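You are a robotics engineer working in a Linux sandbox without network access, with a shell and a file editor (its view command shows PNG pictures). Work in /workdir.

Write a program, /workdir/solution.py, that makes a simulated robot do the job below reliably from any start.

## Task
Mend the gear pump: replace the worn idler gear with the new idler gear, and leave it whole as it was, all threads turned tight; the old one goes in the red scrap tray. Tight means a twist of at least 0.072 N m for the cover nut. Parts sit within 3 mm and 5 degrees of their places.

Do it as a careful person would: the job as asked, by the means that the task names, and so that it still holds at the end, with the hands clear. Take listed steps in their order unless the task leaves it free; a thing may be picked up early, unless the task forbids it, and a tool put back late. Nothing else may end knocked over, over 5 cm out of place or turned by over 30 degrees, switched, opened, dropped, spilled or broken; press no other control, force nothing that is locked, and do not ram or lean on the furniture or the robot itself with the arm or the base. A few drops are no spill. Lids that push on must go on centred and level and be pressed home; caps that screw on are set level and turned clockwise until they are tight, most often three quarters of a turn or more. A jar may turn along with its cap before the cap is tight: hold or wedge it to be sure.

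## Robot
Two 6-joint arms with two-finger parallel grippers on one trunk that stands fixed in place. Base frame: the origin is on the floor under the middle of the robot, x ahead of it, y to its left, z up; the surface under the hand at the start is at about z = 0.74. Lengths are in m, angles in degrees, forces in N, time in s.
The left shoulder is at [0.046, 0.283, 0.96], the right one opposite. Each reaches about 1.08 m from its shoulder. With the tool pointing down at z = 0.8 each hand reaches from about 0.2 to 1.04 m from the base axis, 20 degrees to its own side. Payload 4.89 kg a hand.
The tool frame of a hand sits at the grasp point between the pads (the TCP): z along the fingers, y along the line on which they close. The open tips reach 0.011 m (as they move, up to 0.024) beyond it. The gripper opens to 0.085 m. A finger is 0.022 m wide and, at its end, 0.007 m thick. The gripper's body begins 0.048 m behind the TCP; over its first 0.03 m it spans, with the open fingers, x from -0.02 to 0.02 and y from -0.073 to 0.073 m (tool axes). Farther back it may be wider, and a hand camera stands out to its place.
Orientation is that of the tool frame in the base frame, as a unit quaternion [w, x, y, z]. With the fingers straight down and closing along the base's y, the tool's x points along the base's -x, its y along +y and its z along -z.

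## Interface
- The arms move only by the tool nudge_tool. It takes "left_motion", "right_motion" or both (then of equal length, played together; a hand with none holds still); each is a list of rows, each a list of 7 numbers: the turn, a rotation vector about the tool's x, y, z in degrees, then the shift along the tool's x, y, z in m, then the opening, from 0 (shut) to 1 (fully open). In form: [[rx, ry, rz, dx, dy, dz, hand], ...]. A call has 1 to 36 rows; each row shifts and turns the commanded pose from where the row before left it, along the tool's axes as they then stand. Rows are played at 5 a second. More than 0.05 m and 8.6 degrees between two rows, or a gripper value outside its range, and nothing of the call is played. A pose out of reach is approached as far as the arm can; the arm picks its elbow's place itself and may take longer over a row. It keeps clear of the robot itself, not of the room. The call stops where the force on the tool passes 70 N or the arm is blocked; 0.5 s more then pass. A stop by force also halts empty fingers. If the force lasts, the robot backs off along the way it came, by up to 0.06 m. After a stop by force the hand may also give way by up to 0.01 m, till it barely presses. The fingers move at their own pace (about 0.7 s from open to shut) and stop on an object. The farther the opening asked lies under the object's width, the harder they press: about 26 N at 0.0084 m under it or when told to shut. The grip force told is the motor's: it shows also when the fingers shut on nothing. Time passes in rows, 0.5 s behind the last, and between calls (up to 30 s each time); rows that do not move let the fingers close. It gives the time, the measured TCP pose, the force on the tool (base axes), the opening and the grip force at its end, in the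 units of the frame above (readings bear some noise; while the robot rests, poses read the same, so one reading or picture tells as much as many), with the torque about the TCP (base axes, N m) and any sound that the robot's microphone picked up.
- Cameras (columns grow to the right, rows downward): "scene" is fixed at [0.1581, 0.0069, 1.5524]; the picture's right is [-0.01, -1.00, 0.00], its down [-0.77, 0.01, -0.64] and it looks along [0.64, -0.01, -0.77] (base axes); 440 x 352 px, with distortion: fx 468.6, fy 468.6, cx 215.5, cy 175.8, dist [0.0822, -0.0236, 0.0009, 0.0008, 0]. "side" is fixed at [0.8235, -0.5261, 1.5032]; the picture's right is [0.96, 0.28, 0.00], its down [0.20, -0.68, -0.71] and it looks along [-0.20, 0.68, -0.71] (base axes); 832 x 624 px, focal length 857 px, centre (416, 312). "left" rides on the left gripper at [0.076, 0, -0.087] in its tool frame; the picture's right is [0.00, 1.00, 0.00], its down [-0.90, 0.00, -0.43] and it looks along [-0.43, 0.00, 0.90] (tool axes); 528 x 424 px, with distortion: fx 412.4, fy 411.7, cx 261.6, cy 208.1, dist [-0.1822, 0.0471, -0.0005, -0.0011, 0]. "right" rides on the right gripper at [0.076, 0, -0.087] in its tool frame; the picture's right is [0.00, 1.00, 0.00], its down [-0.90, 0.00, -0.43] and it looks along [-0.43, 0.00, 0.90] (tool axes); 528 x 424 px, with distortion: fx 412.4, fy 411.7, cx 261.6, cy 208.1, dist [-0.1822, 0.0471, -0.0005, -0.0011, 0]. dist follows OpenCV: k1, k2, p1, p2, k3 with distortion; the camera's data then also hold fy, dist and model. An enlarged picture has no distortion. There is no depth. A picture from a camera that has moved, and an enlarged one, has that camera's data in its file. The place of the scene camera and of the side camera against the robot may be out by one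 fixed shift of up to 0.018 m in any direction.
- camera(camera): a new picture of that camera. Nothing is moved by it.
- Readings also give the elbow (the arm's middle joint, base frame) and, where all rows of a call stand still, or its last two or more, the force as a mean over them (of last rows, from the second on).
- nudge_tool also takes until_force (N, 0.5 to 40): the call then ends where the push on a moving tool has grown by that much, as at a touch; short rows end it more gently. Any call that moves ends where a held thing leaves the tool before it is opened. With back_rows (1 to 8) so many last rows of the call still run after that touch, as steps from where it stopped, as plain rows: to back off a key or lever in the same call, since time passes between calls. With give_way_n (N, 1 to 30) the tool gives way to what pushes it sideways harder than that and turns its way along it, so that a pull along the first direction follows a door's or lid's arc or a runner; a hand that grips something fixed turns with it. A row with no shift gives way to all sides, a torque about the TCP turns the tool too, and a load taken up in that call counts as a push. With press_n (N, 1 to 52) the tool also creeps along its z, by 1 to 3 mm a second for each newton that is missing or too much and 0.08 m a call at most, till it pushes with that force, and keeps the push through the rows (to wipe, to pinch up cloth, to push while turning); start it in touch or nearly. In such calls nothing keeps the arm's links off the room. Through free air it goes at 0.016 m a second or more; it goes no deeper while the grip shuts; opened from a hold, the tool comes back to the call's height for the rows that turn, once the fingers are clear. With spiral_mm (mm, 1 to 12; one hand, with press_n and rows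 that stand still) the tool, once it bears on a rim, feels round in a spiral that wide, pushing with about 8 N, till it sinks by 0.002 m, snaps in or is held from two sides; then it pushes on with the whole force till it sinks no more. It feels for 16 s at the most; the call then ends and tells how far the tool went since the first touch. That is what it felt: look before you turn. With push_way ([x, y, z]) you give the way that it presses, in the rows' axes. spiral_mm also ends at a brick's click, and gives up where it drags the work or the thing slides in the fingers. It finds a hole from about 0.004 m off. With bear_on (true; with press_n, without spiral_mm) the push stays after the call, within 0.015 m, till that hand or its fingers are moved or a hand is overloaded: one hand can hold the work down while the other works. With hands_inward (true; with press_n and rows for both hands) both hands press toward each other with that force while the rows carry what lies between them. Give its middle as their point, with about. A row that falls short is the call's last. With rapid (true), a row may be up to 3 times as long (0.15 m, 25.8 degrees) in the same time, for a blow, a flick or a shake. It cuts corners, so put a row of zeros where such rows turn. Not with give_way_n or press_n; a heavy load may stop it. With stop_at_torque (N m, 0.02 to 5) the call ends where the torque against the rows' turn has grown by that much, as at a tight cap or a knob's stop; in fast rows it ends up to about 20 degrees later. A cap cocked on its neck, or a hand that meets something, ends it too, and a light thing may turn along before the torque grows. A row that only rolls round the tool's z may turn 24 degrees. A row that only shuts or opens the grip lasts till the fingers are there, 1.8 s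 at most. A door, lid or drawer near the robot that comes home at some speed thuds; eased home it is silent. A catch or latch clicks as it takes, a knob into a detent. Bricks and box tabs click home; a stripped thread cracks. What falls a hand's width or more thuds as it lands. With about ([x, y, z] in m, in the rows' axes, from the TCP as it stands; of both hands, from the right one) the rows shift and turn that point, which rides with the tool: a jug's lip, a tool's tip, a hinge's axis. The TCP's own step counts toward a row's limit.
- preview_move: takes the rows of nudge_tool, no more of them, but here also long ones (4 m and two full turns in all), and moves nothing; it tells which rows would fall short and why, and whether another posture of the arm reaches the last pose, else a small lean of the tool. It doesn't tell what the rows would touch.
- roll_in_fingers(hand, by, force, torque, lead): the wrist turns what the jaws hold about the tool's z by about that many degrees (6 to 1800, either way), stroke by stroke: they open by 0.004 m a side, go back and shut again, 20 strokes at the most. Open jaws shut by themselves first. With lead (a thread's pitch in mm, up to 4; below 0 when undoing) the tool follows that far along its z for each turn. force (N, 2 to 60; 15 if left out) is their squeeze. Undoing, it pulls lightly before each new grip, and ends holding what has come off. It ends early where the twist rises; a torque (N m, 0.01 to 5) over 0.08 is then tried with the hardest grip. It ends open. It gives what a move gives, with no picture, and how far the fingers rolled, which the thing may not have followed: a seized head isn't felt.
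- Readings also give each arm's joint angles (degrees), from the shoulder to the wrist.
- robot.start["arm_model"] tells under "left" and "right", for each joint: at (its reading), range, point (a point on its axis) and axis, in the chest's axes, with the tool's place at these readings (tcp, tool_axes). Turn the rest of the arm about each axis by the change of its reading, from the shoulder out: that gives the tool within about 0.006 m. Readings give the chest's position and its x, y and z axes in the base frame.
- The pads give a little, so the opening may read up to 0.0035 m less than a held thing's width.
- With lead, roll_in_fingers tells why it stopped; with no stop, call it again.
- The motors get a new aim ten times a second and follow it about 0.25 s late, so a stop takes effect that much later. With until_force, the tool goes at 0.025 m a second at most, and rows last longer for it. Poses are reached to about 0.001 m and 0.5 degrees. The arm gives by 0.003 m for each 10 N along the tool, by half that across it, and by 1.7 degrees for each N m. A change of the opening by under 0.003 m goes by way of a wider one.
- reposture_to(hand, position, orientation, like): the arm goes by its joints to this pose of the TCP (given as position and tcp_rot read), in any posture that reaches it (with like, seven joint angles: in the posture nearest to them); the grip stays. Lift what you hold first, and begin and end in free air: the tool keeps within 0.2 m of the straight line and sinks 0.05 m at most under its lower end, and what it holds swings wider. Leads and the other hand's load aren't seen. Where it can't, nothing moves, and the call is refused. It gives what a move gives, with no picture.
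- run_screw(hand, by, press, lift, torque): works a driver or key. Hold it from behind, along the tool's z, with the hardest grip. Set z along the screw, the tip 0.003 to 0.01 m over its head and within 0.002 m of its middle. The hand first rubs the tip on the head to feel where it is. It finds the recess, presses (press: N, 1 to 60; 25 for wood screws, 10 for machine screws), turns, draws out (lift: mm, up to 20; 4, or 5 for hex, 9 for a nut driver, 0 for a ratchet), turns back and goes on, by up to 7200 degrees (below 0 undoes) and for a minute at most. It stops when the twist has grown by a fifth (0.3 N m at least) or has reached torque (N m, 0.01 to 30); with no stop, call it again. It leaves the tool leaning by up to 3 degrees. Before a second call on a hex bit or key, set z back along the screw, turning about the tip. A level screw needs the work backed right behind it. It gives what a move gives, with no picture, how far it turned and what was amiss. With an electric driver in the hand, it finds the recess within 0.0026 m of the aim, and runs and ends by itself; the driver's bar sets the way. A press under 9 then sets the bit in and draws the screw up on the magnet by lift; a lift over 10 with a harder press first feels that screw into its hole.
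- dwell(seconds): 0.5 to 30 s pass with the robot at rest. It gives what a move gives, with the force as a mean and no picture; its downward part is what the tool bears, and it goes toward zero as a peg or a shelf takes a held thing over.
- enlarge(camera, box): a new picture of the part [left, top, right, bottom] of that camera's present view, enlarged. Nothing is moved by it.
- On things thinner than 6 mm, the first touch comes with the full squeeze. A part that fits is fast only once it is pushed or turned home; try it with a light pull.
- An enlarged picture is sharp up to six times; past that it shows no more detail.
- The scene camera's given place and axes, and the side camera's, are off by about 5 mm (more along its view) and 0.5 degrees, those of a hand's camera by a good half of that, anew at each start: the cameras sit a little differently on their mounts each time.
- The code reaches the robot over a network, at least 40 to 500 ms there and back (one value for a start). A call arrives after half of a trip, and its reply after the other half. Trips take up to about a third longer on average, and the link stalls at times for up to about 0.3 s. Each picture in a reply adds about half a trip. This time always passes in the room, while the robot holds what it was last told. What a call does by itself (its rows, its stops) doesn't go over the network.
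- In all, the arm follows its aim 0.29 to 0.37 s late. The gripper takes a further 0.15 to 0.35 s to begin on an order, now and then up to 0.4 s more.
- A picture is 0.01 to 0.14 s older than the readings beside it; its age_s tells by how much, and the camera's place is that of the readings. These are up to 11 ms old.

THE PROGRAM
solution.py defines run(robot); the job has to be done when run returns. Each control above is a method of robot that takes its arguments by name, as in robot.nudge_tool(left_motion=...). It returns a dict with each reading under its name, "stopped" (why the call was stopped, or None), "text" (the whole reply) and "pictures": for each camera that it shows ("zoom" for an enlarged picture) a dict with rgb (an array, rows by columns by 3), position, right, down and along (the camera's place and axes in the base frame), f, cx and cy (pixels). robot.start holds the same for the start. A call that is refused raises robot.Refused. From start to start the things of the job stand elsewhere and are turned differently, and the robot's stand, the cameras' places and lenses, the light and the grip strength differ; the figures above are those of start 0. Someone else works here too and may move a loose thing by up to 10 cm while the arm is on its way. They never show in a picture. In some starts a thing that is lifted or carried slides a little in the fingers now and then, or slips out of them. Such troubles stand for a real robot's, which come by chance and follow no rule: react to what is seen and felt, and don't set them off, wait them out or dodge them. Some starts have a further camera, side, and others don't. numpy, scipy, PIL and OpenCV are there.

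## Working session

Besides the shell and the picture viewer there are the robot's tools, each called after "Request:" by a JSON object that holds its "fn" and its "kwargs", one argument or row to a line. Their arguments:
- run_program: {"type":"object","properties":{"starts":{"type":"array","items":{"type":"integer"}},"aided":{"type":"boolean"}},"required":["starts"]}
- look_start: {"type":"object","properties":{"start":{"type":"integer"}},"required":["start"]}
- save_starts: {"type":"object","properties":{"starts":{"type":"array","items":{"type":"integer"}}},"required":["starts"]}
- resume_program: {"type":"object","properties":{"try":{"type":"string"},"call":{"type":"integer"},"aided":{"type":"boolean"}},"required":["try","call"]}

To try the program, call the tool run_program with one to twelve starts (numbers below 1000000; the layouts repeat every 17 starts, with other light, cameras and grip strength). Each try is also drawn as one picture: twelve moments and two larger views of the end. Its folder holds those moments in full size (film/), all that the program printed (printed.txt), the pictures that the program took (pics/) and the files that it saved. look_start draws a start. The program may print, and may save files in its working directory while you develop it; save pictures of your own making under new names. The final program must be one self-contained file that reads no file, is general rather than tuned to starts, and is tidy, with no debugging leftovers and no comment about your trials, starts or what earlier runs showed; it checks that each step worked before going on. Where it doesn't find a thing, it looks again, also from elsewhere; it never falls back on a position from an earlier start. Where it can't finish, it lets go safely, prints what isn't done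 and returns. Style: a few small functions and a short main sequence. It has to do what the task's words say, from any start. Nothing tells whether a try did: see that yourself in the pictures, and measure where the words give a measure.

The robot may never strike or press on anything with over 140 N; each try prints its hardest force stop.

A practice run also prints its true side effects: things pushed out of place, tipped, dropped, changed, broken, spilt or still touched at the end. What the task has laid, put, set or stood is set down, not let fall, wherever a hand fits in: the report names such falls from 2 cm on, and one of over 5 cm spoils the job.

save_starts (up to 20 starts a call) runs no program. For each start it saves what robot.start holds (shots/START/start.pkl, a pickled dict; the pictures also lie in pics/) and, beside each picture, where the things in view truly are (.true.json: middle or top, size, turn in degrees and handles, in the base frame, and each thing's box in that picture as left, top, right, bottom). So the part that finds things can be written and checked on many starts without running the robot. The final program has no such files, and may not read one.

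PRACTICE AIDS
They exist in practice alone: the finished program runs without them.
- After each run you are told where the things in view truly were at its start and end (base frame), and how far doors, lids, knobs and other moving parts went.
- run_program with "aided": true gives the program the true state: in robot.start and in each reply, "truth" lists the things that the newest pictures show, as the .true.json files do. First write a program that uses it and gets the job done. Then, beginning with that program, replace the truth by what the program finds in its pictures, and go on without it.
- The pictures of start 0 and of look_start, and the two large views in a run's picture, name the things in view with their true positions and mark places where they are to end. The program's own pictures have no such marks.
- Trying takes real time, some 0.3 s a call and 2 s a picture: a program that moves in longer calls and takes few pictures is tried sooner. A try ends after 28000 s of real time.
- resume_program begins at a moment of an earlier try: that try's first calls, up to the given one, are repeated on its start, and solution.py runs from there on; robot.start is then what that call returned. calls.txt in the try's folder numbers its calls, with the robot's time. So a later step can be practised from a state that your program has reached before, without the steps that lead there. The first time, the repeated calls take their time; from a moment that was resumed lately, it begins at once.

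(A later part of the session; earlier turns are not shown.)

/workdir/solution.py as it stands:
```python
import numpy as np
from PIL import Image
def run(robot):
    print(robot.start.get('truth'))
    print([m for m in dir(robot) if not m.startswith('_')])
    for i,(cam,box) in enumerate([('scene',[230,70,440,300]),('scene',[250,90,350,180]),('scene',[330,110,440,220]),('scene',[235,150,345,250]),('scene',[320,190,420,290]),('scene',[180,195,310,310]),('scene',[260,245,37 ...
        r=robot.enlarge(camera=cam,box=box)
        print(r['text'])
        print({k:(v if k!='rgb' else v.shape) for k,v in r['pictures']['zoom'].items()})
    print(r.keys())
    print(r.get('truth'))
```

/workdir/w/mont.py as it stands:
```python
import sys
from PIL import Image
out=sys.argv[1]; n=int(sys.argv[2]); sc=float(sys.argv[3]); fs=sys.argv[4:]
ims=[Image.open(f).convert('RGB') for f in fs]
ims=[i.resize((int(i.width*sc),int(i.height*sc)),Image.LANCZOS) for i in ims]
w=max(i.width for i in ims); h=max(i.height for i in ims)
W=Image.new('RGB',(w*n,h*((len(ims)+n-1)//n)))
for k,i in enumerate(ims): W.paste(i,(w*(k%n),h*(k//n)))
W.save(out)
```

View /workdir/w/m.png

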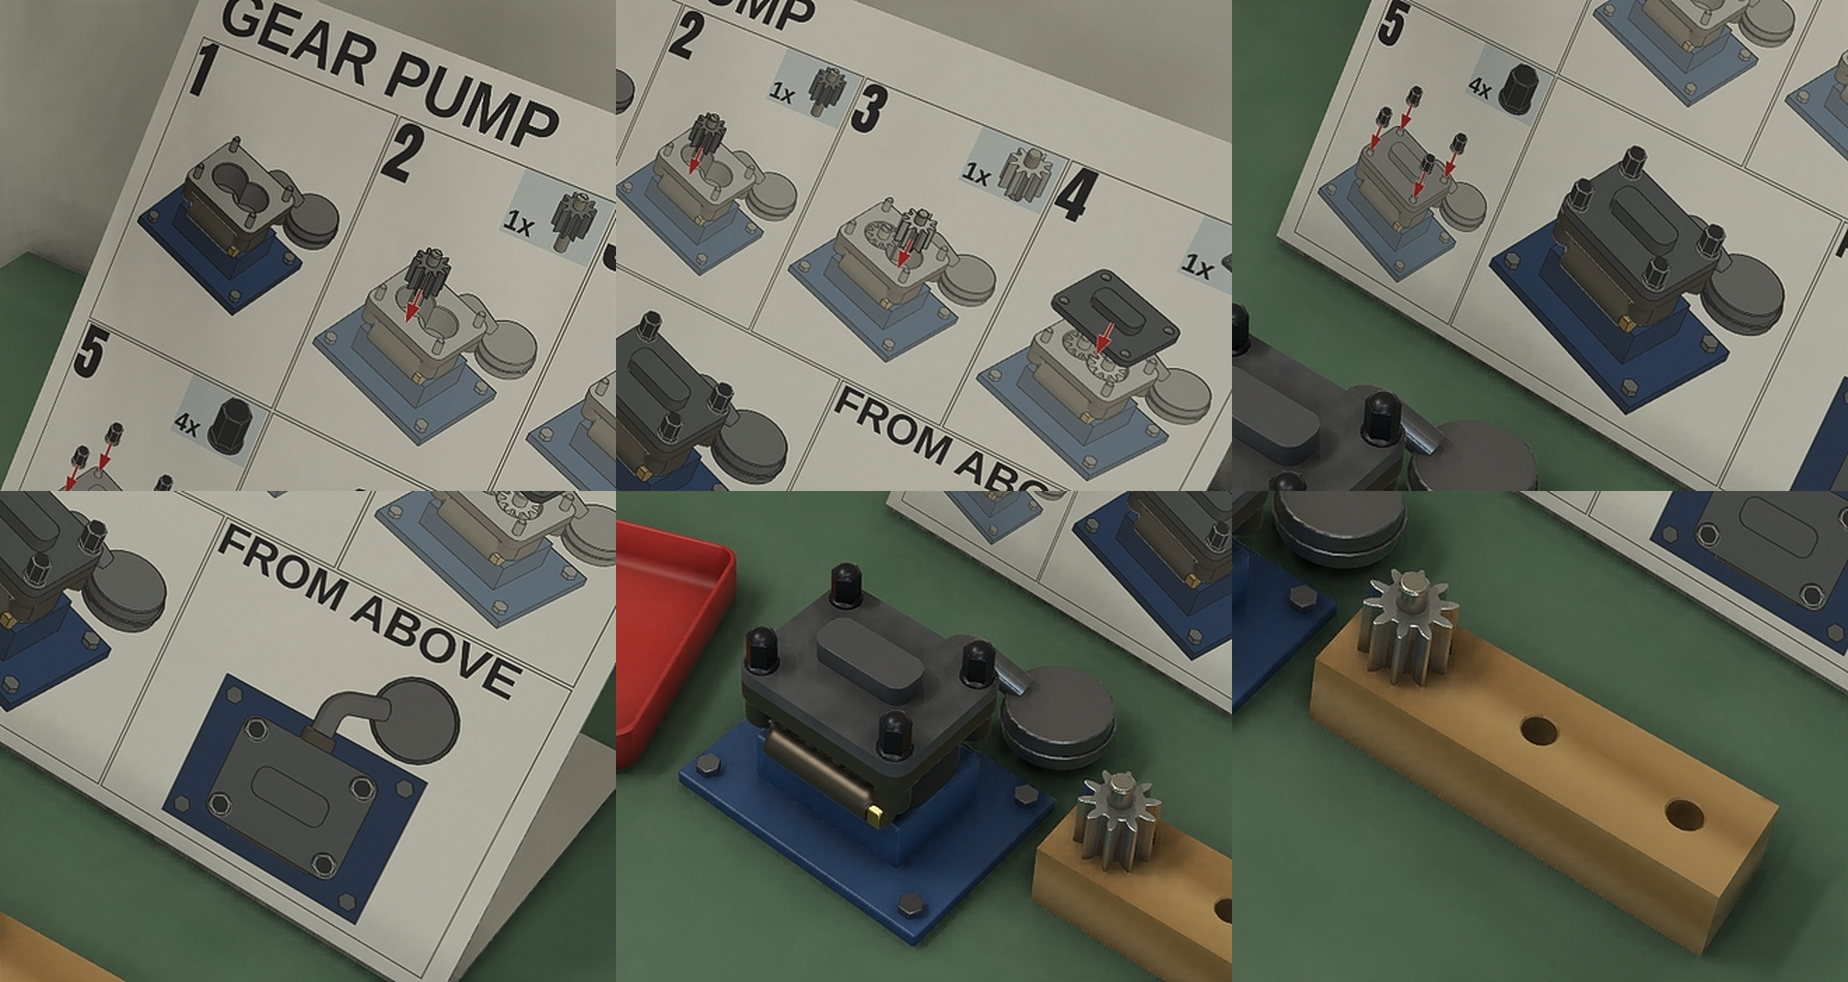

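```bash
cd /workdir; cat > w/lib0.py <<'EOF'
import numpy as np, cv2, pickle, time
from scipy.spatial.transform import Rotation as Rot
np.set_printoptions(precision=4, suppress=True, linewidth=200)
R0=np.diag([-1.,1,-1])
def Rz(a): return Rot.from_euler('z',a,degrees=True).as_matrix()
def down(yaw): return Rz(yaw)@R0
def q2R(q): return Rot.from_quat([q[1],q[2],q[3],q[0]]).as_matrix()
class Arm:
    def __init__(s,robot,side):
        s.r=robot; s.side=side; s.last=None; s.take(robot.start); s.open=min(1,s.width/0.085); s.n=0
        s.cp=s.p.copy(); s.cR=s.R.copy()
    def take(s,r):
        if s.side+'_position' in r:
            s.last=r
            s.p=np.array(r[s.side+'_position']); s.R=q2R(r[s.side+'_tcp_rot']); s.width=r[s.side+'_gripper_width']
            s.F=np.array(r[s.side+'_wrist_force']); s.T=np.array(r[s.side+'_ft_torque'])
        if r.get('truth') is not None: s.truth=r['truth']
        return r
    def yaw(s): return np.degrees(np.arctan2(-s.R[1,0],-s.R[0,0]))
    def st(s,tag=''):
        r=s.last
        print(f"[{tag}] t={r['time_s']} p={s.p} yaw={s.yaw():.1f} z={s.R[:2,2]} F={s.F} T={s.T} w={s.width} ff={r[s.side+'_finger_force']} stop={r['stopped']} j={r[s.side+'_joint angles']}")
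    def rows(s,p,R,op,step=0.04,astep=8.,n=None):
        rv=Rot.from_matrix(s.cR.T@R).as_rotvec(degrees=True)
        d=np.asarray(p)-s.cp
        n=n or max(1,int(np.ceil(np.linalg.norm(d)/step)),int(np.ceil(np.linalg.norm(rv)/astep)))
        out=[];Rc=s.cR.copy(); dR=Rot.from_rotvec(rv/n,degrees=True).as_matrix()
        for i in range(n):
            out.append([*(rv/n),*(Rc.T@d/n),op]); Rc=Rc@dR
        return [[float(v) for v in r] for r in out]
    def go(s,p=None,R=None,op=None,step=0.04,astep=8.,n=None,still=0,**kw):
        p=s.cp if p is None else np.asarray(p,float); R=s.cR if R is None else R
        if op is not None: s.open=op
        rows=s.rows(p,R,s.open,step,astep,n)+[[0,0,0,0,0,0,s.open]]*still
        while rows:
            r=s.take(s.r.nudge_tool(**{s.side+'_motion':rows[:36]},**kw)); rows=rows[36:]
            if r['stopped']: break
        if r['stopped'] or 'press_n' in kw or 'give_way_n' in kw: s.sync()
        else: s.cp=p.copy(); s.cR=R.copy()
        return r
    def sync(s): s.cp=s.p.copy(); s.cR=s.R.copy()
    def roll(s,**kw):
        r=s.take(s.r.roll_in_fingers(hand=s.side,**kw)); s.sync(); return r
    def pic(s,cam=None,box=None):
        cam=cam or s.side
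        if box is None:
            r=s.take(s.r.camera(camera=cam)); return r['pictures'][cam]
        r=s.take(s.r.enlarge(camera=cam,box=[int(b) for b in box])); return r['pictures']['zoom']
def project(pic,P):
    P=np.atleast_2d(P)-pic['position']
    x=P@pic['right']/(P@pic['along']); y=P@pic['down']/(P@pic['along'])
    if 'dist' in pic:
        k1,k2,p1,p2,k3=pic['dist']; r2=x*x+y*y; g=1+k1*r2+k2*r2**2+k3*r2**3
        x,y=x*g+2*p1*x*y+p2*(r2+2*x*x), y*g+p1*(r2+2*y*y)+2*p2*x*y
    return np.c_[pic['cx']+pic['f']*x,pic['cy']+pic.get('fy',pic['f'])*y]
def zoom(a,cam,ref,P,size):
    u=project(ref,P)[0]; h=size*ref['f']/np.linalg.norm(np.asarray(P)-ref['position'])/2
    return a.pic(cam,[u[0]-h*1.25,u[1]-h,u[0]+h*1.25,u[1]+h])
def things(T,name): return [t for t in T if t['name']==name]
EOF
cat > w/e1.py <<'EOF'
def run(robot):
    T=robot.start['truth']
    a=Arm(robot,'right')
    cov=things(T,'pump cover')[0]; C=np.array(cov['centre']); yaw=cov['yaw']
    r=a.go([C[0],C[1],1.05],down(0)); print(r['text'], r.keys(), list(r['pictures'])); a.st()
    r=a.go([C[0],C[1],0.92],down(yaw)); a.st(); print('cmd',a.cp)
    r=a.go(still=2); a.st()
    r=robot.camera(camera='right'); print(r['text'], r.keys())
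    p=r['pictures']['right']
    zoom(a,'right',p,C,0.12)
    N=[C+Rz(yaw)@[sx*0.04,sy*0.03,0] for sx in(-1,1) for sy in (-1,1)]
    n=N[0]
    a.go([n[0],n[1],0.89],op=0.35); a.st()
    p=a.pic(); zoom(a,'right',p,[n[0],n[1],0.836],0.04)
    a.go([n[0],n[1],0.853],step=0.02); a.st()
    p=a.pic(); 
    zoom(a,'side',robot.start['pictures']['side'],[n[0],n[1],0.84],0.1)
    r=a.roll(by=-720,lead=-1.0); print(r['text']); a.st()
    p=a.pic(); 
    zoom(a,'side',robot.start['pictures']['side'],[n[0],n[1],0.84],0.1)
    print(a.truth)
EOF
cat w/lib0.py w/e1.py > solution.py
```

```text
(no output)
```

Request:
{"fn": "run_program", "kwargs": {
  "starts": [1],
  "aided": true
}}

```text
start 1: the program ran to its end; ended at 68 s after 14 calls; force stops 0; side effects: none; picture: runs/003_start1/film.png
truly, at the start (base frame, m): new idler gear middle [0.837, -0.071, 0.79], turned -43.0 degrees; pump cover middle [0.73, -0.006, 0.827], turned -45.0 degrees; cover nut middle [0.68, 0.001, 0.836], turned -45.0 degrees; cover nut middle [0.723, 0.044, 0.836], turned -45.0 degrees; cover nut middle [0.737, -0.055, 0.836], turned -45.0 degrees; cover nut middle [0.779, -0.013, 0.836], turned -45.0 degrees; scrap top [0.59, 0.103, 0.744], turned -24.0 degrees; red scrap tray middle [0.59, 0.103, 0.755], turned -24.0 degrees; leaflet middle [0.972, 0.121, 0.873], turned -48.0 degrees
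truly, at the end (base frame, m): new idler gear middle [0.837, -0.071, 0.79], turned -43.0 degrees; pump cover middle [0.73, -0.006, 0.827], turned -45.0 degrees; cover nut middle [0.68, 0.001, 0.839], turned -46.0 degrees; cover nut middle [0.723, 0.044, 0.836], turned -45.0 degrees; cover nut middle [0.737, -0.055, 0.836], turned -45.0 degrees; cover nut middle [0.779, -0.013, 0.836], turned -45.0 degrees; scrap top [0.59, 0.103, 0.744], turned -24.0 degrees; red scrap tray middle [0.59, 0.103, 0.755], turned -24.0 degrees; gear block middle [0.881, -0.112, 0.758], turned -43.0 degrees; leaflet middle [0.972, 0.121, 0.873], turned -48.0 degrees
 0.0011 -0.0026] F=[-0.6  0.   0.1] T=[-0.01 -0.03  0.  ] w=0.0297 ff=0.1 stop=None j=[23.9, 42.7, 0.0, 74.1, 116.8, 90.2, 68.8]
time_s: 66.6
left_position: [0.6613, 0.2619, 1.0741]
left_tcp_rot: [0.0, 0.0, 1.0, 0.0]
left_wrist_force: [-0.6, 0.1, 0.7]
left_mean force: [0.02, -0.15, 0.12]
left_ft_torque: [0.0, 0.0, 0.02]
left_gripper_width: 0.0851
left_finger_force: 0.0
left_joint angles: [2.3, 16.2, 0.0, 81.4, 97.6, 90.0, 2.3]
left_elbow: [0.1793, 0.4094, 1.3671]
right_position: [0.6802, 0.0014, 0.8568]
right_tcp_rot: [-0.005, 0.922, -0.387, -0.002]
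right_wrist_force: [-0.4, 0.6, -0.8]
right_mean force: [0.09, -0.03, -0.1]
right_ft_torque: [0.0, -0.04, 0.01]
right_gripper_width: 0.0229
right_finger_force: 0.1
right_joint angles: [23.7, 42.3, 0.0, 74.4, 116.9, 89.3, -110.7]
right_elbow: [0.3218, -0.2981, 1.2768]
chest position: [-0.0, -0.0001, 0.9601]
chest axes: [[1.0, 0.0, 0.0], [0.0, 1.0, 0.0], [0.0, 0.0, 1.0]]
fingers rolled: -720.0
strokes: 5
[] t=66.6 p=[0.6802 0.0014 0.8568] yaw=134.5 z=[0.0002 0.0108] F=[-0.4  0.6 -0.8] T=[ 0.   -0.04  0.01] w=0.0229 ff=0.1 stop=None j=[23.7, 42.3, 0.0, 74.4, 116.9, 89.3, -110.7]
[{'name': 'new idler gear', 'centre': [0.837, -0.071, 0.79], 'size': [0.037, 0.036, 0.052], 'yaw': -43.0, 'tilt': 0, 'foot_top_z': [0.764, 0.816]}, {'name': 'pump cover', 'centre': [0.73, -0.006, 0.827], 'size': [0.098, 0.078, 0.019], 'yaw': -45.0, 'tilt': 0, 'foot_top_z': [0.818, 0.837]}, {'name': 'cover nut', 'centre': [0.68, 0.001, 0.839], 'size': [0.016, 0.016, 0.02], 'yaw': -46.0, 'tilt': 0, 'foot_top_z': [0.828, 0.849]}, {'name': 'cover nut', 'centre': [0.723, 0.044, 0.836], 'size': [0.016, 0.016, 0.02], 'yaw': -45.0, 'tilt': 0, 'foot_top_z': [0.826, 0.846]}, {'name': 'cover nut', 'centre': [0.737, -0.055, 0.836], 'size': [0.016, 0.016, 0.02], 'yaw': -45.0, 'tilt': 0, 'foot_top_z': [0.826, 0.846]}, {'name': 'cover nut', 'centre': [0.779, -0.013, 0.836], 'size': [0.016, 0.016, 0.02], 'yaw': -45.0, 'tilt': 0, 'foot_top_z': [0.826, 0.846]}, {'name': 'scrap', 'top': [0.59, 0.103, 0.744], 'size': [0.114, 0.144], 'yaw': -24.0}, {'name': 'red scrap tray', 'centre': [0.59, 0.103, 0.755], 'size': [0.12, 0.15, 0.03], 'yaw': -24.0, 'tilt': 0, 'foot_top_z': [0.74, 0.77]}, {'name': 'gear block', 'centre': [0.881, -0.112, 0.758], 'size': [0.17, 0.05, 0.036], 'yaw': -43.0, 'tilt': 0, 'foot_top_z': [0.74, 0.776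]}, {'name': 'leaflet', 'centre': [0.972, 0.121, 0.873], 'size': [0.42, 0.193, 0.265], 'yaw': -48.0, 'tilt': 0, 'foot_top_z': [0.74, 1.005]}]
```

```bash
cd /workdir; cut -c1-260 runs/003_start1/printed.txt | head -60; cat runs/003_start1/calls.txt; ls runs/003_start1/pics/*.png; python3 w/mont.py w/m.png 3 1.2 $(ls runs/003_start1/pics/*.png | tail -n +5)
```

```text
time_s: 2.4
left_position: [0.6613, 0.262, 1.0741]
left_tcp_rot: [0.0, 0.0, 1.0, 0.0]
left_wrist_force: [0.4, 1.1, -0.4]
left_ft_torque: [-0.02, -0.05, 0.01]
left_gripper_width: 0.0851
left_finger_force: 0.1
left_joint angles: [2.3, 16.2, 0.0, 81.4, 97.7, 90.0, 2.3]
left_elbow: [0.1793, 0.4094, 1.3671]
right_position: [0.7288, -0.0051, 1.0506]
right_tcp_rot: [-0.001, 0.0, 1.0, -0.001]
right_wrist_force: [0.5, 0.6, -0.2]
right_ft_torque: [-0.01, 0.01, -0.01]
right_gripper_width: 0.0852
right_finger_force: 0.1
right_joint angles: [22.0, 42.0, 0.0, 45.5, 87.4, 90.1, 22.0]
right_elbow: [0.3202, -0.3083, 1.276]
right joints allow a turn about the tool's z of: [150.0, -190.0]
chest position: [-0.0, -0.0, 0.9601]
chest axes: [[1.0, 0.0001, 0.0], [-0.0001, 1.0, -0.0001], [0.0, 0.0001, 1.0]] dict_keys(['stopped', 'text', 'time_s', 'left_position', 'left_tcp_rot', 'left_wrist_force', 'left_ft_torque', 'left_gripper_width', 'left_finger_force', 'left_joint angles', 'left_e
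[] t=2.4 p=[ 0.7288 -0.0051  1.0506] yaw=-0.0 z=[-0.002 -0.002] F=[ 0.5  0.6 -0.2] T=[-0.01  0.01 -0.01] w=0.0852 ff=0.1 stop=None j=[22.0, 42.0, 0.0, 45.5, 87.4, 90.1, 22.0]
[] t=4.7 p=[ 0.7291 -0.0063  0.9202] yaw=-44.9 z=[ 0.0029 -0.0034] F=[ 0.2  0.4 -0.6] T=[-0.01 -0.03  0.01] w=0.0852 ff=0.1 stop=None j=[22.0, 44.2, 0.0, 60.9, 105.3, 90.3, 66.9]
cmd [ 0.73  -0.006  0.92 ]
[] t=6.3 p=[ 0.7293 -0.0062  0.9195] yaw=-44.8 z=[ 0.0029 -0.0034] F=[0.  0.7 0.1] T=[0.   0.01 0.02] w=0.0852 ff=0.0 stop=None j=[22.0, 44.3, 0.0, 61.0, 105.3, 90.3, 66.9]
taken dict_keys(['stopped', 'text', 'taken', 'truth', 'pictures'])
[] t=9.2 p=[0.6806 0.0012 0.889 ] yaw=-44.8 z=[ 0.0011 -0.0026] F=[-0.2 -0.4  0. ] T=[-0.04 -0.01  0.  ] w=0.0297 ff=0.0 stop=None j=[23.9, 40.6, 0.0, 72.2, 112.8, 90.2, 68.8]
[] t=11.4 p=[0.6806 0.0011 0.8532] yaw=-44.8 z=[ 0.0011 -0.0026] F=[-0.6  0.   0.1] T=[-0.01 -0.03  0.  ] w=0.0297 ff=0.1 stop=None j=[23.9, 42.7, 0.0, 74.1, 116.8, 90.2, 68.8]
time_s: 66.6
left_position: [0.6613, 0.2619, 1.0741]
left_tcp_rot: [0.0, 0.0, 1.0, 0.0]
left_wrist_force: [-0.6, 0.1, 0.7]
left_mean force: [0.02, -0.15, 0.12]
left_ft_torque: [0.0, 0.0, 0.02]
left_gripper_width: 0.0851
left_finger_force: 0.0
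left_joint angles: [2.3, 16.2, 0.0, 81.4, 97.6, 90.0, 2.3]
left_elbow: [0.1793, 0.4094, 1.3671]
right_position: [0.6802, 0.0014, 0.8568]
right_tcp_rot: [-0.005, 0.922, -0.387, -0.002]
right_wrist_force: [-0.4, 0.6, -0.8]
right_mean force: [0.09, -0.03, -0.1]
right_ft_torque: [0.0, -0.04, 0.01]
right_gripper_width: 0.0229
right_finger_force: 0.1
right_joint angles: [23.7, 42.3, 0.0, 74.4, 116.9, 89.3, -110.7]
right_elbow: [0.3218, -0.2981, 1.2768]
chest position: [-0.0, -0.0001, 0.9601]
chest axes: [[1.0, 0.0, 0.0], [0.0, 1.0, 0.0], [0.0, 0.0, 1.0]]
fingers rolled: -720.0
strokes: 5
[] t=66.6 p=[0.6802 0.0014 0.8568] yaw=134.5 z=[0.0002 0.0108] F=[-0.4  0.6 -0.8] T=[ 0.   -0.04  0.01] w=0.0229 ff=0.1 stop=None j=[23.7, 42.3, 0.0, 74.4, 116.9, 89.3, -110.7]
[{'name': 'new idler gear', 'centre': [0.837, -0.071, 0.79], 'size': [0.037, 0.036, 0.052], 'yaw': -43.0, 'tilt': 0, 'foot_top_z': [0.764, 0.816]}, {'name': 'pump cover', 'centre': [0.73, -0.006, 0.827], 'size': [0.098, 0.078, 0.019], 'yaw': -45.0, 'tilt': 0, 
1 2.4 s nudge_tool
2 4.7 s nudge_tool
3 6.3 s nudge_tool
4 6.6 s camera
5 7.0 s enlarge
6 9.2 s nudge_tool
7 9.5 s camera
8 9.9 s enlarge
9 11.4 s nudge_tool
10 11.7 s camera
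11 12.1 s enlarge
12 66.6 s roll_in_fingers
13 66.9 s camera
14 67.4 s enlarge
runs/003_start1/pics/000_left.png
runs/003_start1/pics/000_right.png
runs/003_start1/pics/000_scene.png
runs/003_start1/pics/000_side.png
runs/003_start1/pics/005_right.png
runs/003_start1/pics/006_zoom.png
runs/003_start1/pics/008_right.png
runs/003_start1/pics/009_zoom.png
runs/003_start1/pics/012_right.png
runs/003_start1/pics/013_zoom.png
runs/003_start1/pics/016_right.png
runs/003_start1/pics/017_zoom.png
```

View /workdir/w/m.png

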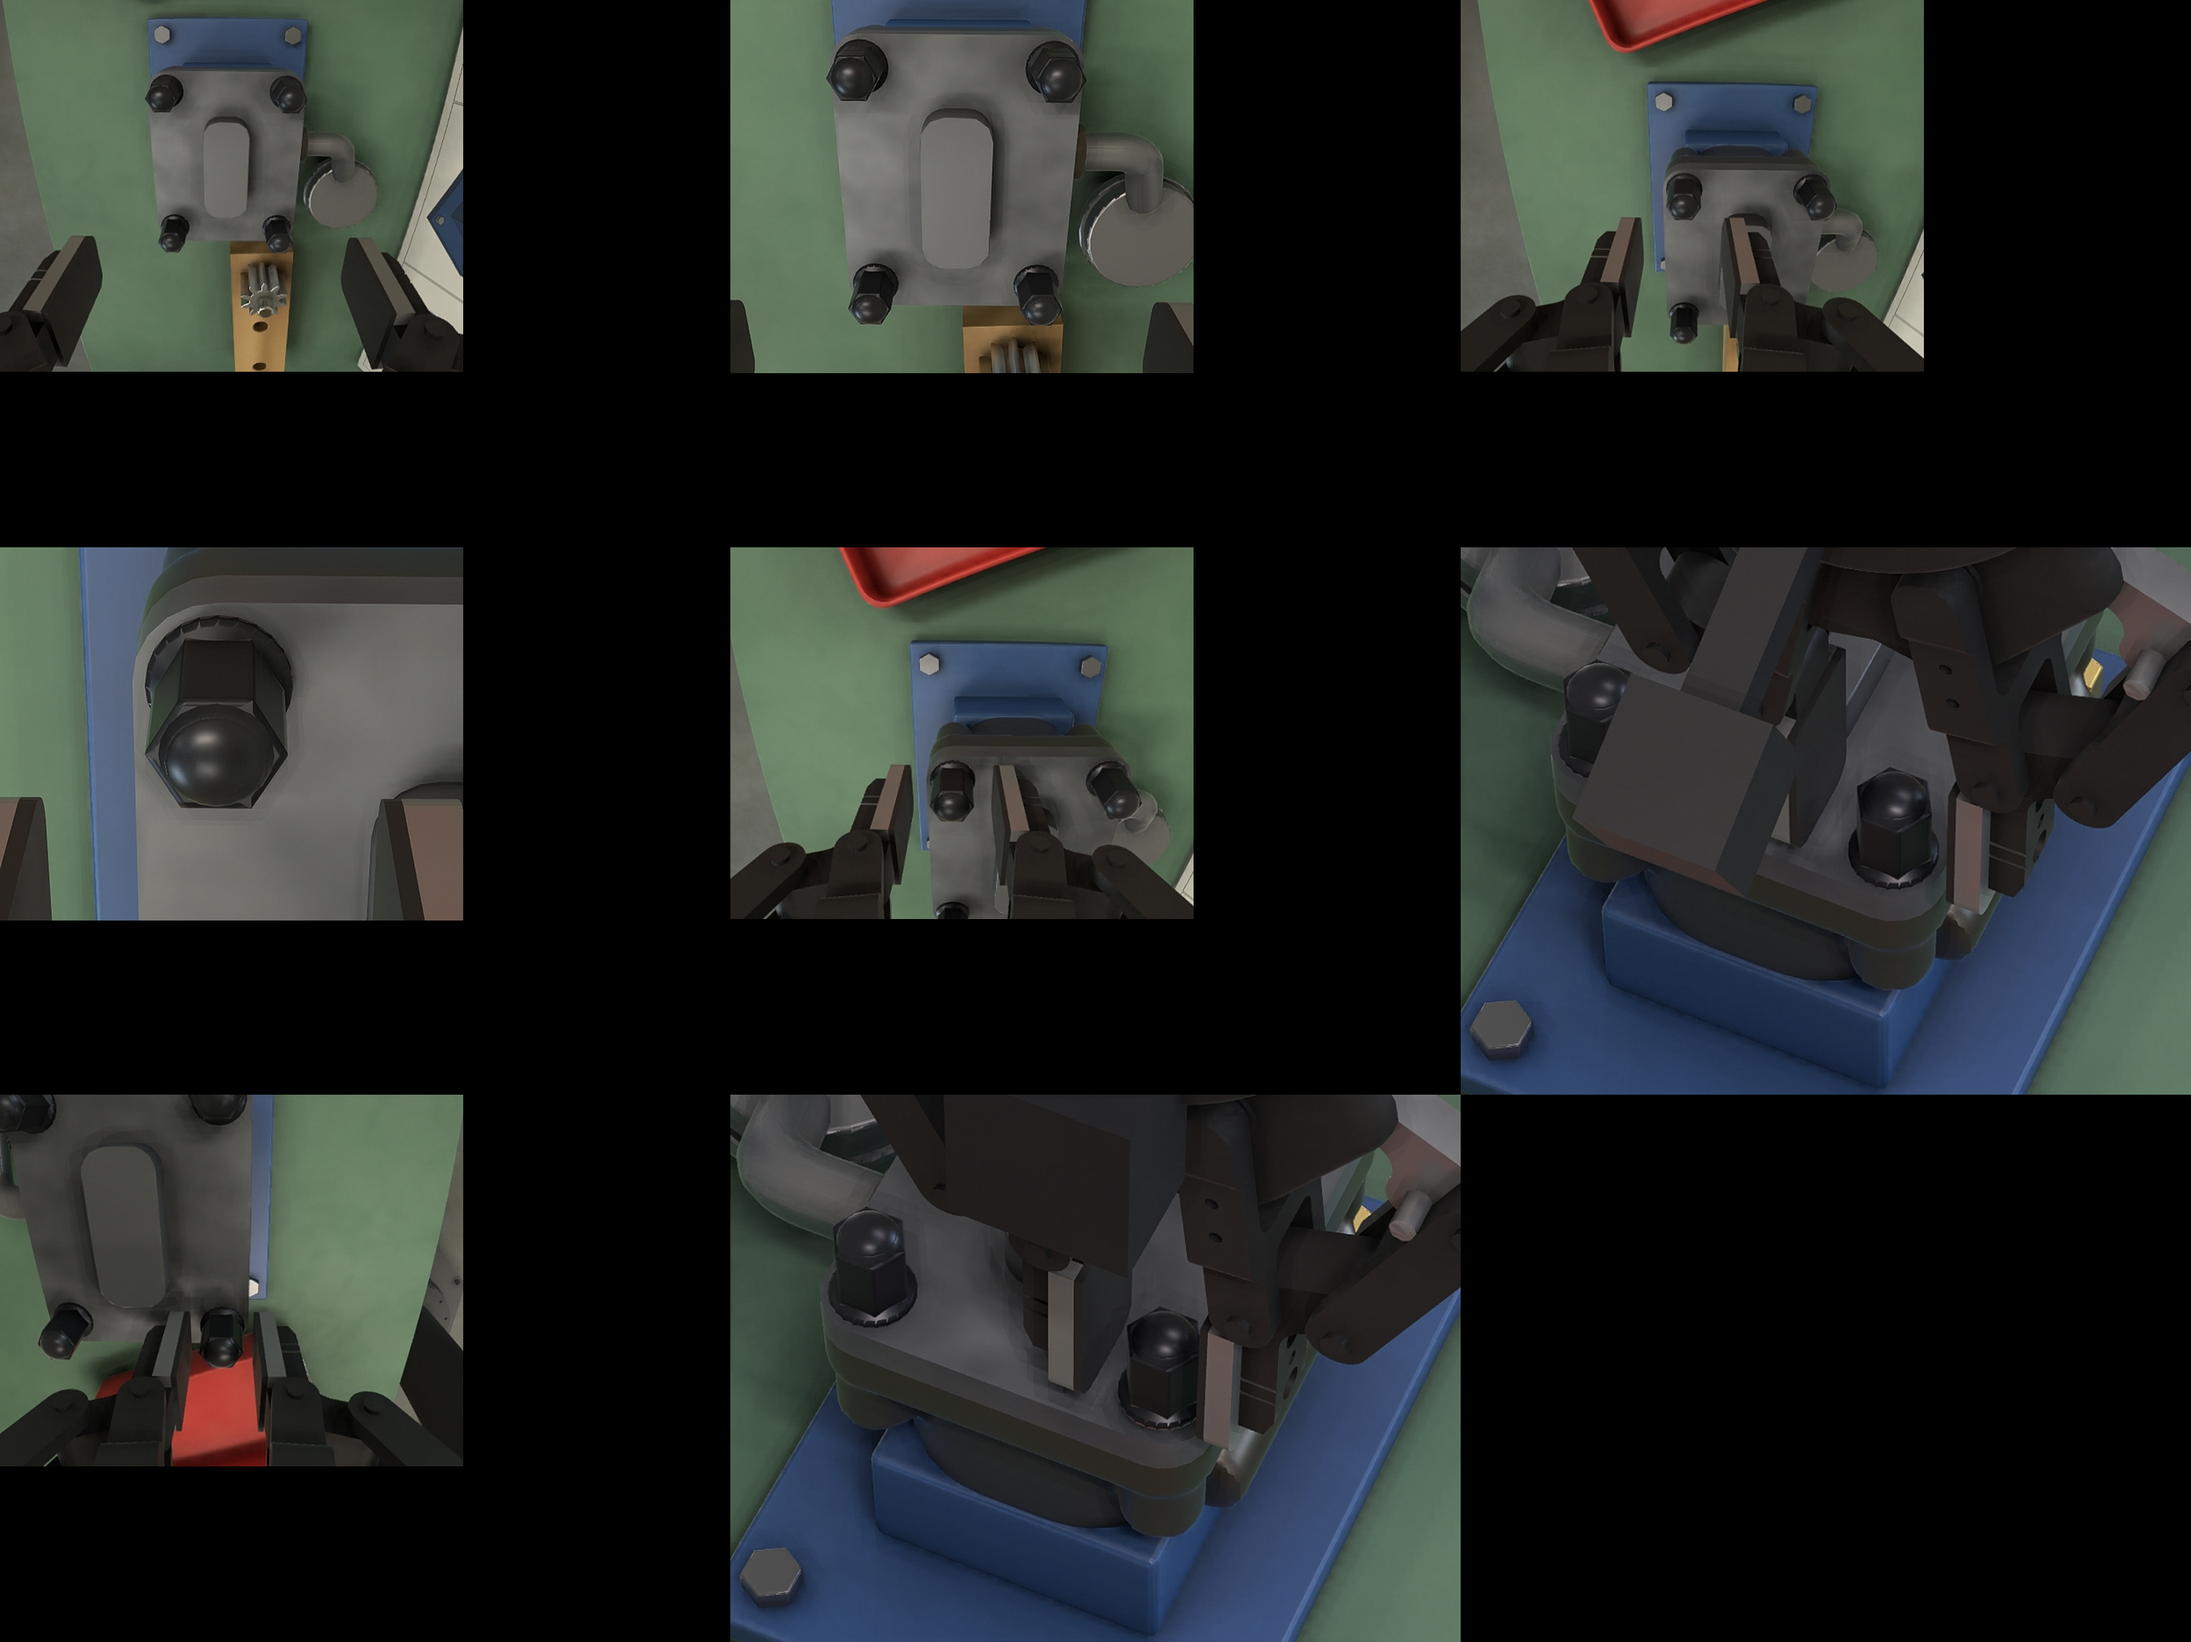

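```bash
cd /workdir; cat > w/e2.py <<'EOF'
def tail(r): print('   ',[l for l in r['text'].split('\n') if not l.startswith(('left_','right_','chest','time'))])
def run(robot):
    a=Arm(robot,'right')
    print(robot.start['text'][-300:])
    for i in range(3):
        r=a.roll(by=-1080,lead=-1.25); tail(r); a.st()
        p=a.pic('side'); print(things(a.truth,'cover nut')[0])
        if a.last['right_finger_force']>3: break
    a.pic()
EOF
cat w/lib0.py w/e2.py > solution.py
```

```text
(no output)
```

Request:
{"fn": "resume_program", "kwargs": {
  "try": "runs/003_start1",
  "call": 12,
  "aided": true
}}

```text
start 1: the program ran to its end; ended at 177 s after 5 calls; force stops 0; side effects: gp nut is still touched; picture: runs/004_start1/film.png
truly, at the start (base frame, m): new idler gear middle [0.837, -0.071, 0.79], turned -43.0 degrees; pump cover middle [0.73, -0.006, 0.827], turned -45.0 degrees; cover nut middle [0.68, 0.001, 0.836], turned -45.0 degrees; cover nut middle [0.723, 0.044, 0.836], turned -45.0 degrees; cover nut middle [0.737, -0.055, 0.836], turned -45.0 degrees; cover nut middle [0.779, -0.013, 0.836], turned -45.0 degrees; scrap top [0.59, 0.103, 0.744], turned -24.0 degrees; red scrap tray middle [0.59, 0.103, 0.755], turned -24.0 degrees; leaflet middle [0.972, 0.121, 0.873], turned -48.0 degrees
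truly, at the end (base frame, m): new idler gear middle [0.837, -0.071, 0.79], turned -43.0 degrees; pump cover middle [0.73, -0.006, 0.827], turned -45.0 degrees; cover nut middle [0.681, 0.002, 0.848], turned 174.0 degrees; cover nut middle [0.723, 0.044, 0.836], turned -45.0 degrees; cover nut middle [0.737, -0.055, 0.836], turned -45.0 degrees; cover nut middle [0.779, -0.013, 0.836], turned -45.0 degrees; scrap top [0.59, 0.103, 0.744], turned -24.0 degrees; red scrap tray middle [0.59, 0.103, 0.755], turned -24.0 degrees; gear block middle [0.881, -0.112, 0.758], turned -43.0 degrees; leaflet middle [0.972, 0.121, 0.873], turned -48.0 degrees
.01, 0.0]
right_gripper_width: 0.0226
right_finger_force: 0.1
right_joint angles: [23.7, 42.3, 0.0, 74.4, 116.9, 89.3, -110.7]
right_elbow: [0.3189, -0.3, 1.2751]
chest position: [-0.0, -0.0001, 0.9601]
chest axes: [[1.0, 0.0, 0.0], [0.0, 1.0, 0.0], [0.0, 0.0, 1.0]]
fingers rolled: -720.0
strokes: 5
    ['fingers rolled: -940.0', 'strokes: 6']
[] t=143.4 p=[0.6807 0.0015 0.8603] yaw=173.8 z=[-0.0122 -0.0033] F=[-0.2  0.6 -0.7] T=[-0.01  0.03  0.  ] w=0.0226 ff=0.0 stop=None j=[23.9, 42.6, 0.0, 72.9, 114.8, 89.9, -150.0]
{'name': 'cover nut', 'centre': [0.68, 0.001, 0.842], 'size': [0.016, 0.016, 0.02], 'yaw': 174.0, 'tilt': 0, 'foot_top_z': [0.832, 0.852]}
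    ['fingers rolled: -360.0', 'strokes: 3', 'stopped: it has come off its thread and is still held']
[] t=176.0 p=[0.6815 0.0019 0.866 ] yaw=173.7 z=[-0.0103 -0.0054] F=[ 0.1 -0.6 -0.7] T=[0.02 0.02 0.02] w=0.0149 ff=33.2 stop=it has come off its thread and is still held j=[23.9, 42.3, 0.0, 72.6, 114.2, 90.1, -149.8]
{'name': 'cover nut', 'centre': [0.681, 0.002, 0.848], 'size': [0.016, 0.016, 0.02], 'yaw': 174.0, 'tilt': 1, 'foot_top_z': [0.837, 0.858]}
```

```bash
cd /workdir; cat >> w/lib0.py <<'EOF'
def tail(r): print('   ',[l for l in r['text'].split('\n') if not l.startswith(('left_','right_','chest','time'))])
def uyaw(a):
    j=a.last[a.side+'_joint angles']; g=(j[0]-j[6]) if a.side=='right' else (j[6]-j[0])
    return g+(a.yaw()-g+180)%360-180
def goy(a,p,yaw,**kw):
    y0=uyaw(a); p=np.array(p,float); p0=a.cp.copy()
    if abs(yaw-y0)>170:
        a.go((p0+p)/2,down((y0+yaw)/2),**kw)
    return a.go(p,down(yaw),**kw)
def fine(a,p,R,n=2):
    p=np.array(p,float)
    for i in range(n):
        e=p-a.p; dR=R@a.R.T
        if np.linalg.norm(e)<0.0002 and Rot.from_matrix(dR).magnitude()<0.002: break
        a.go(a.cp+e,dR@a.cR,still=1)
    a.st('fine'); print('   err',(a.p-p)*1000)
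EOF
cat > w/e3.py <<'EOF'
def run(robot):
    a=Arm(robot,'right'); a.open=0
    C=np.array([0.7296,-0.0057,0]); yaw=-45
    P=lambda x,y,z: C+Rz(yaw)@[x,y,z]
    park=[P(-0.03+0.04*i,-0.11,0) for i in range(4)]
    N=[P(sx*0.04,sy*0.03,0) for sx in(-1,1) for sy in (-1,1)]
    for i in range(4):
        if i:
            goy(a,N[i]+[0,0,0.89],yaw,op=0.35)
            a.go(N[i]+[0,0,0.853],step=0.02); fine(a,N[i]+[0,0,0.853],down(yaw))
            for k in range(4):
                r=a.roll(by=-1800,lead=-1.25); tail(r); a.st()
                if r['stopped']: break
            a.open=0
        a.go(a.p+[0,0,0.04],step=0.01); a.st('lifted')
        goy(a,park[i]+[0,0,0.91],yaw+90); a.st()
        p=a.pic(); zoom(a,'right',p,a.p+[0,0,-0.015],0.04)
        a.go(park[i]+[0,0,0.78]); a.st()
        r=a.go(park[i]+[0,0,0.76],step=0.002,until_force=3); a.st('down'); tail(r)
        a.go(op=0.35,still=2); a.go(a.cp+[0,0,0.14]); a.pic(); print(things(a.truth,'cover nut'))
    goy(a,P(0,0,0.92),yaw,op=0.5); p=a.pic(); zoom(a,'right',p,P(0,0,0.83),0.1)
EOF
cat w/lib0.py w/e3.py > solution.py; cat runs/004_start1/calls.txt
```

```text
1 2.4 s nudge_tool
2 4.7 s nudge_tool
3 6.3 s nudge_tool
4 6.6 s camera
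5 7.0 s enlarge
6 9.2 s nudge_tool
7 9.5 s camera
8 9.9 s enlarge
9 11.4 s nudge_tool
10 11.7 s camera
11 12.1 s enlarge
12 66.6 s roll_in_fingers
13 143.4 s roll_in_fingers
14 143.7 s camera
15 176.0 s roll_in_fingers
16 176.3 s camera
17 176.7 s camera
```

Request:
{"fn": "resume_program", "kwargs": {
  "try": "runs/004_start1",
  "call": 15,
  "aided": true
}}

```text
start 1: the program ran to its end; ended at 757 s after 60 calls; force stops 0; side effects: none; picture: runs/005_start1/film.png
truly, at the start (base frame, m): new idler gear middle [0.837, -0.071, 0.79], turned -43.0 degrees; pump cover middle [0.73, -0.006, 0.827], turned -45.0 degrees; cover nut middle [0.68, 0.001, 0.836], turned -45.0 degrees; cover nut middle [0.723, 0.044, 0.836], turned -45.0 degrees; cover nut middle [0.737, -0.055, 0.836], turned -45.0 degrees; cover nut middle [0.779, -0.013, 0.836], turned -45.0 degrees; scrap top [0.59, 0.103, 0.744], turned -24.0 degrees; red scrap tray middle [0.59, 0.103, 0.755], turned -24.0 degrees; leaflet middle [0.972, 0.121, 0.873], turned -48.0 degrees
truly, at the end (base frame, m): new idler gear middle [0.837, -0.071, 0.79], turned -43.0 degrees; pump cover middle [0.729, -0.005, 0.827], turned -45.0 degrees; cover nut middle [0.63, -0.063, 0.75], turned 46.0 degrees; cover nut middle [0.659, -0.091, 0.75], turned 43.0 degrees; cover nut middle [0.688, -0.119, 0.75], turned 89.0 degrees; cover nut middle [0.716, -0.147, 0.75], turned 76.0 degrees; scrap top [0.59, 0.103, 0.744], turned -24.0 degrees; gear block middle [0.881, -0.112, 0.758], turned -43.0 degrees; red scrap tray middle [0.59, 0.103, 0.755], turned -24.0 degrees; leaflet middle [0.972, 0.121, 0.873], turned -48.0 degrees
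3, 65.5]
   err [-0.2975 -0.6289  0.1   ]
    ['fingers rolled: -940.0', 'strokes: 6']
[] t=642.7 p=[ 0.7789 -0.0128  0.8563] yaw=174.5 z=[-0.0114  0.0126] F=[ 0.9 -0.4  0.1] T=[-0.02 -0.02  0.01] w=0.023 ff=0.1 stop=None j=[19.9, 53.4, 0.0, 53.6, 106.6, 89.2, -154.6]
    ['fingers rolled: -900.0', 'strokes: 6']
[] t=719.2 p=[ 0.7793 -0.0128  0.8597] yaw=175.0 z=[-0.0121 -0.0015] F=[ 0.3 -0.5  0. ] T=[ 0.02  0.01 -0.02] w=0.023 ff=0.1 stop=None j=[20.2, 53.6, 0.0, 52.6, 105.4, 89.9, -154.8]
    ['fingers rolled: -180.0', 'strokes: 2', 'stopped: it has come off its thread and is still held']
[] t=736.9 p=[ 0.7796 -0.0127  0.8649] yaw=174.8 z=[-0.0103 -0.0055] F=[ 0.2 -0.2 -0.3] T=[-0.01  0.    0.03] w=0.0146 ff=33.1 stop=it has come off its thread and is still held j=[20.2, 53.3, 0.0, 52.4, 105.1, 90.0, -154.7]
[lifted] t=738.9 p=[ 0.7788 -0.0136  0.905 ] yaw=174.8 z=[-0.0103 -0.0055] F=[-0.1 -0.3  0.6] T=[-0.03 -0.01 -0.02] w=0.0146 ff=32.6 stop=None j=[20.2, 51.6, 0.0, 49.6, 100.6, 90.0, -154.7]
[] t=743.2 p=[ 0.7155 -0.1481  0.9095] yaw=45.3 z=[0.0011 0.0026] F=[-0.3  0.6 -0.5] T=[ 0.   -0.01 -0.02] w=0.013 ff=33.0 stop=None j=[11.6, 34.1, 0.0, 80.0, 114.3, 89.8, -33.7]
[] t=745.8 p=[ 0.7157 -0.1469  0.7799] yaw=45.4 z=[0.0029 0.0034] F=[-0.3 -0.9  0.4] T=[-0.01  0.03  0.05] w=0.013 ff=32.7 stop=None j=[11.7, 43.5, 0.0, 85.6, 129.2, 89.8, -33.7]
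[down] t=748.3 p=[ 0.7162 -0.1471  0.7696] yaw=45.4 z=[0.0029 0.0034] F=[-1.3  0.4  0.1] T=[ 0.04 -0.01  0.03] w=0.013 ff=32.7 stop=stopped in row 8 (right hand): the force on the tool changed by as much as was asked; the commanded pose now lies on the row's line, as far along as the tool got j=[11.7, 44.4, 0.0, 85.7, 130.3, 89.9, -33.7]
    ["right joints allow a turn about the tool's z of: [200.0, -140.0]", "stopped in row 8 (right hand): the force on the tool changed by as much as was asked; the commanded pose now lies on the row's line, as far along as the tool got"]
[{'name': 'cover nut', 'centre': [0.63, -0.063, 0.75], 'size': [0.016, 0.016, 0.02], 'yaw': 46.0, 'tilt': 0, 'foot_top_z': [0.74, 0.76]}, {'name': 'cover nut', 'centre': [0.659, -0.091, 0.75], 'size': [0.016, 0.016, 0.02], 'yaw': 43.0, 'tilt': 0, 'foot_top_z': [0.74, 0.76]}, {'name': 'cover nut', 'centre': [0.688, -0.119, 0.75], 'size': [0.016, 0.016, 0.02], 'yaw': 89.0, 'tilt': 0, 'foot_top_z': [0.74, 0.76]}, {'name': 'cover nut', 'centre': [0.716, -0.147, 0.75], 'size': [0.016, 0.016, 0.02], 'yaw': 76.0, 'tilt': 0, 'foot_top_z': [0.74, 0.76]}]
```

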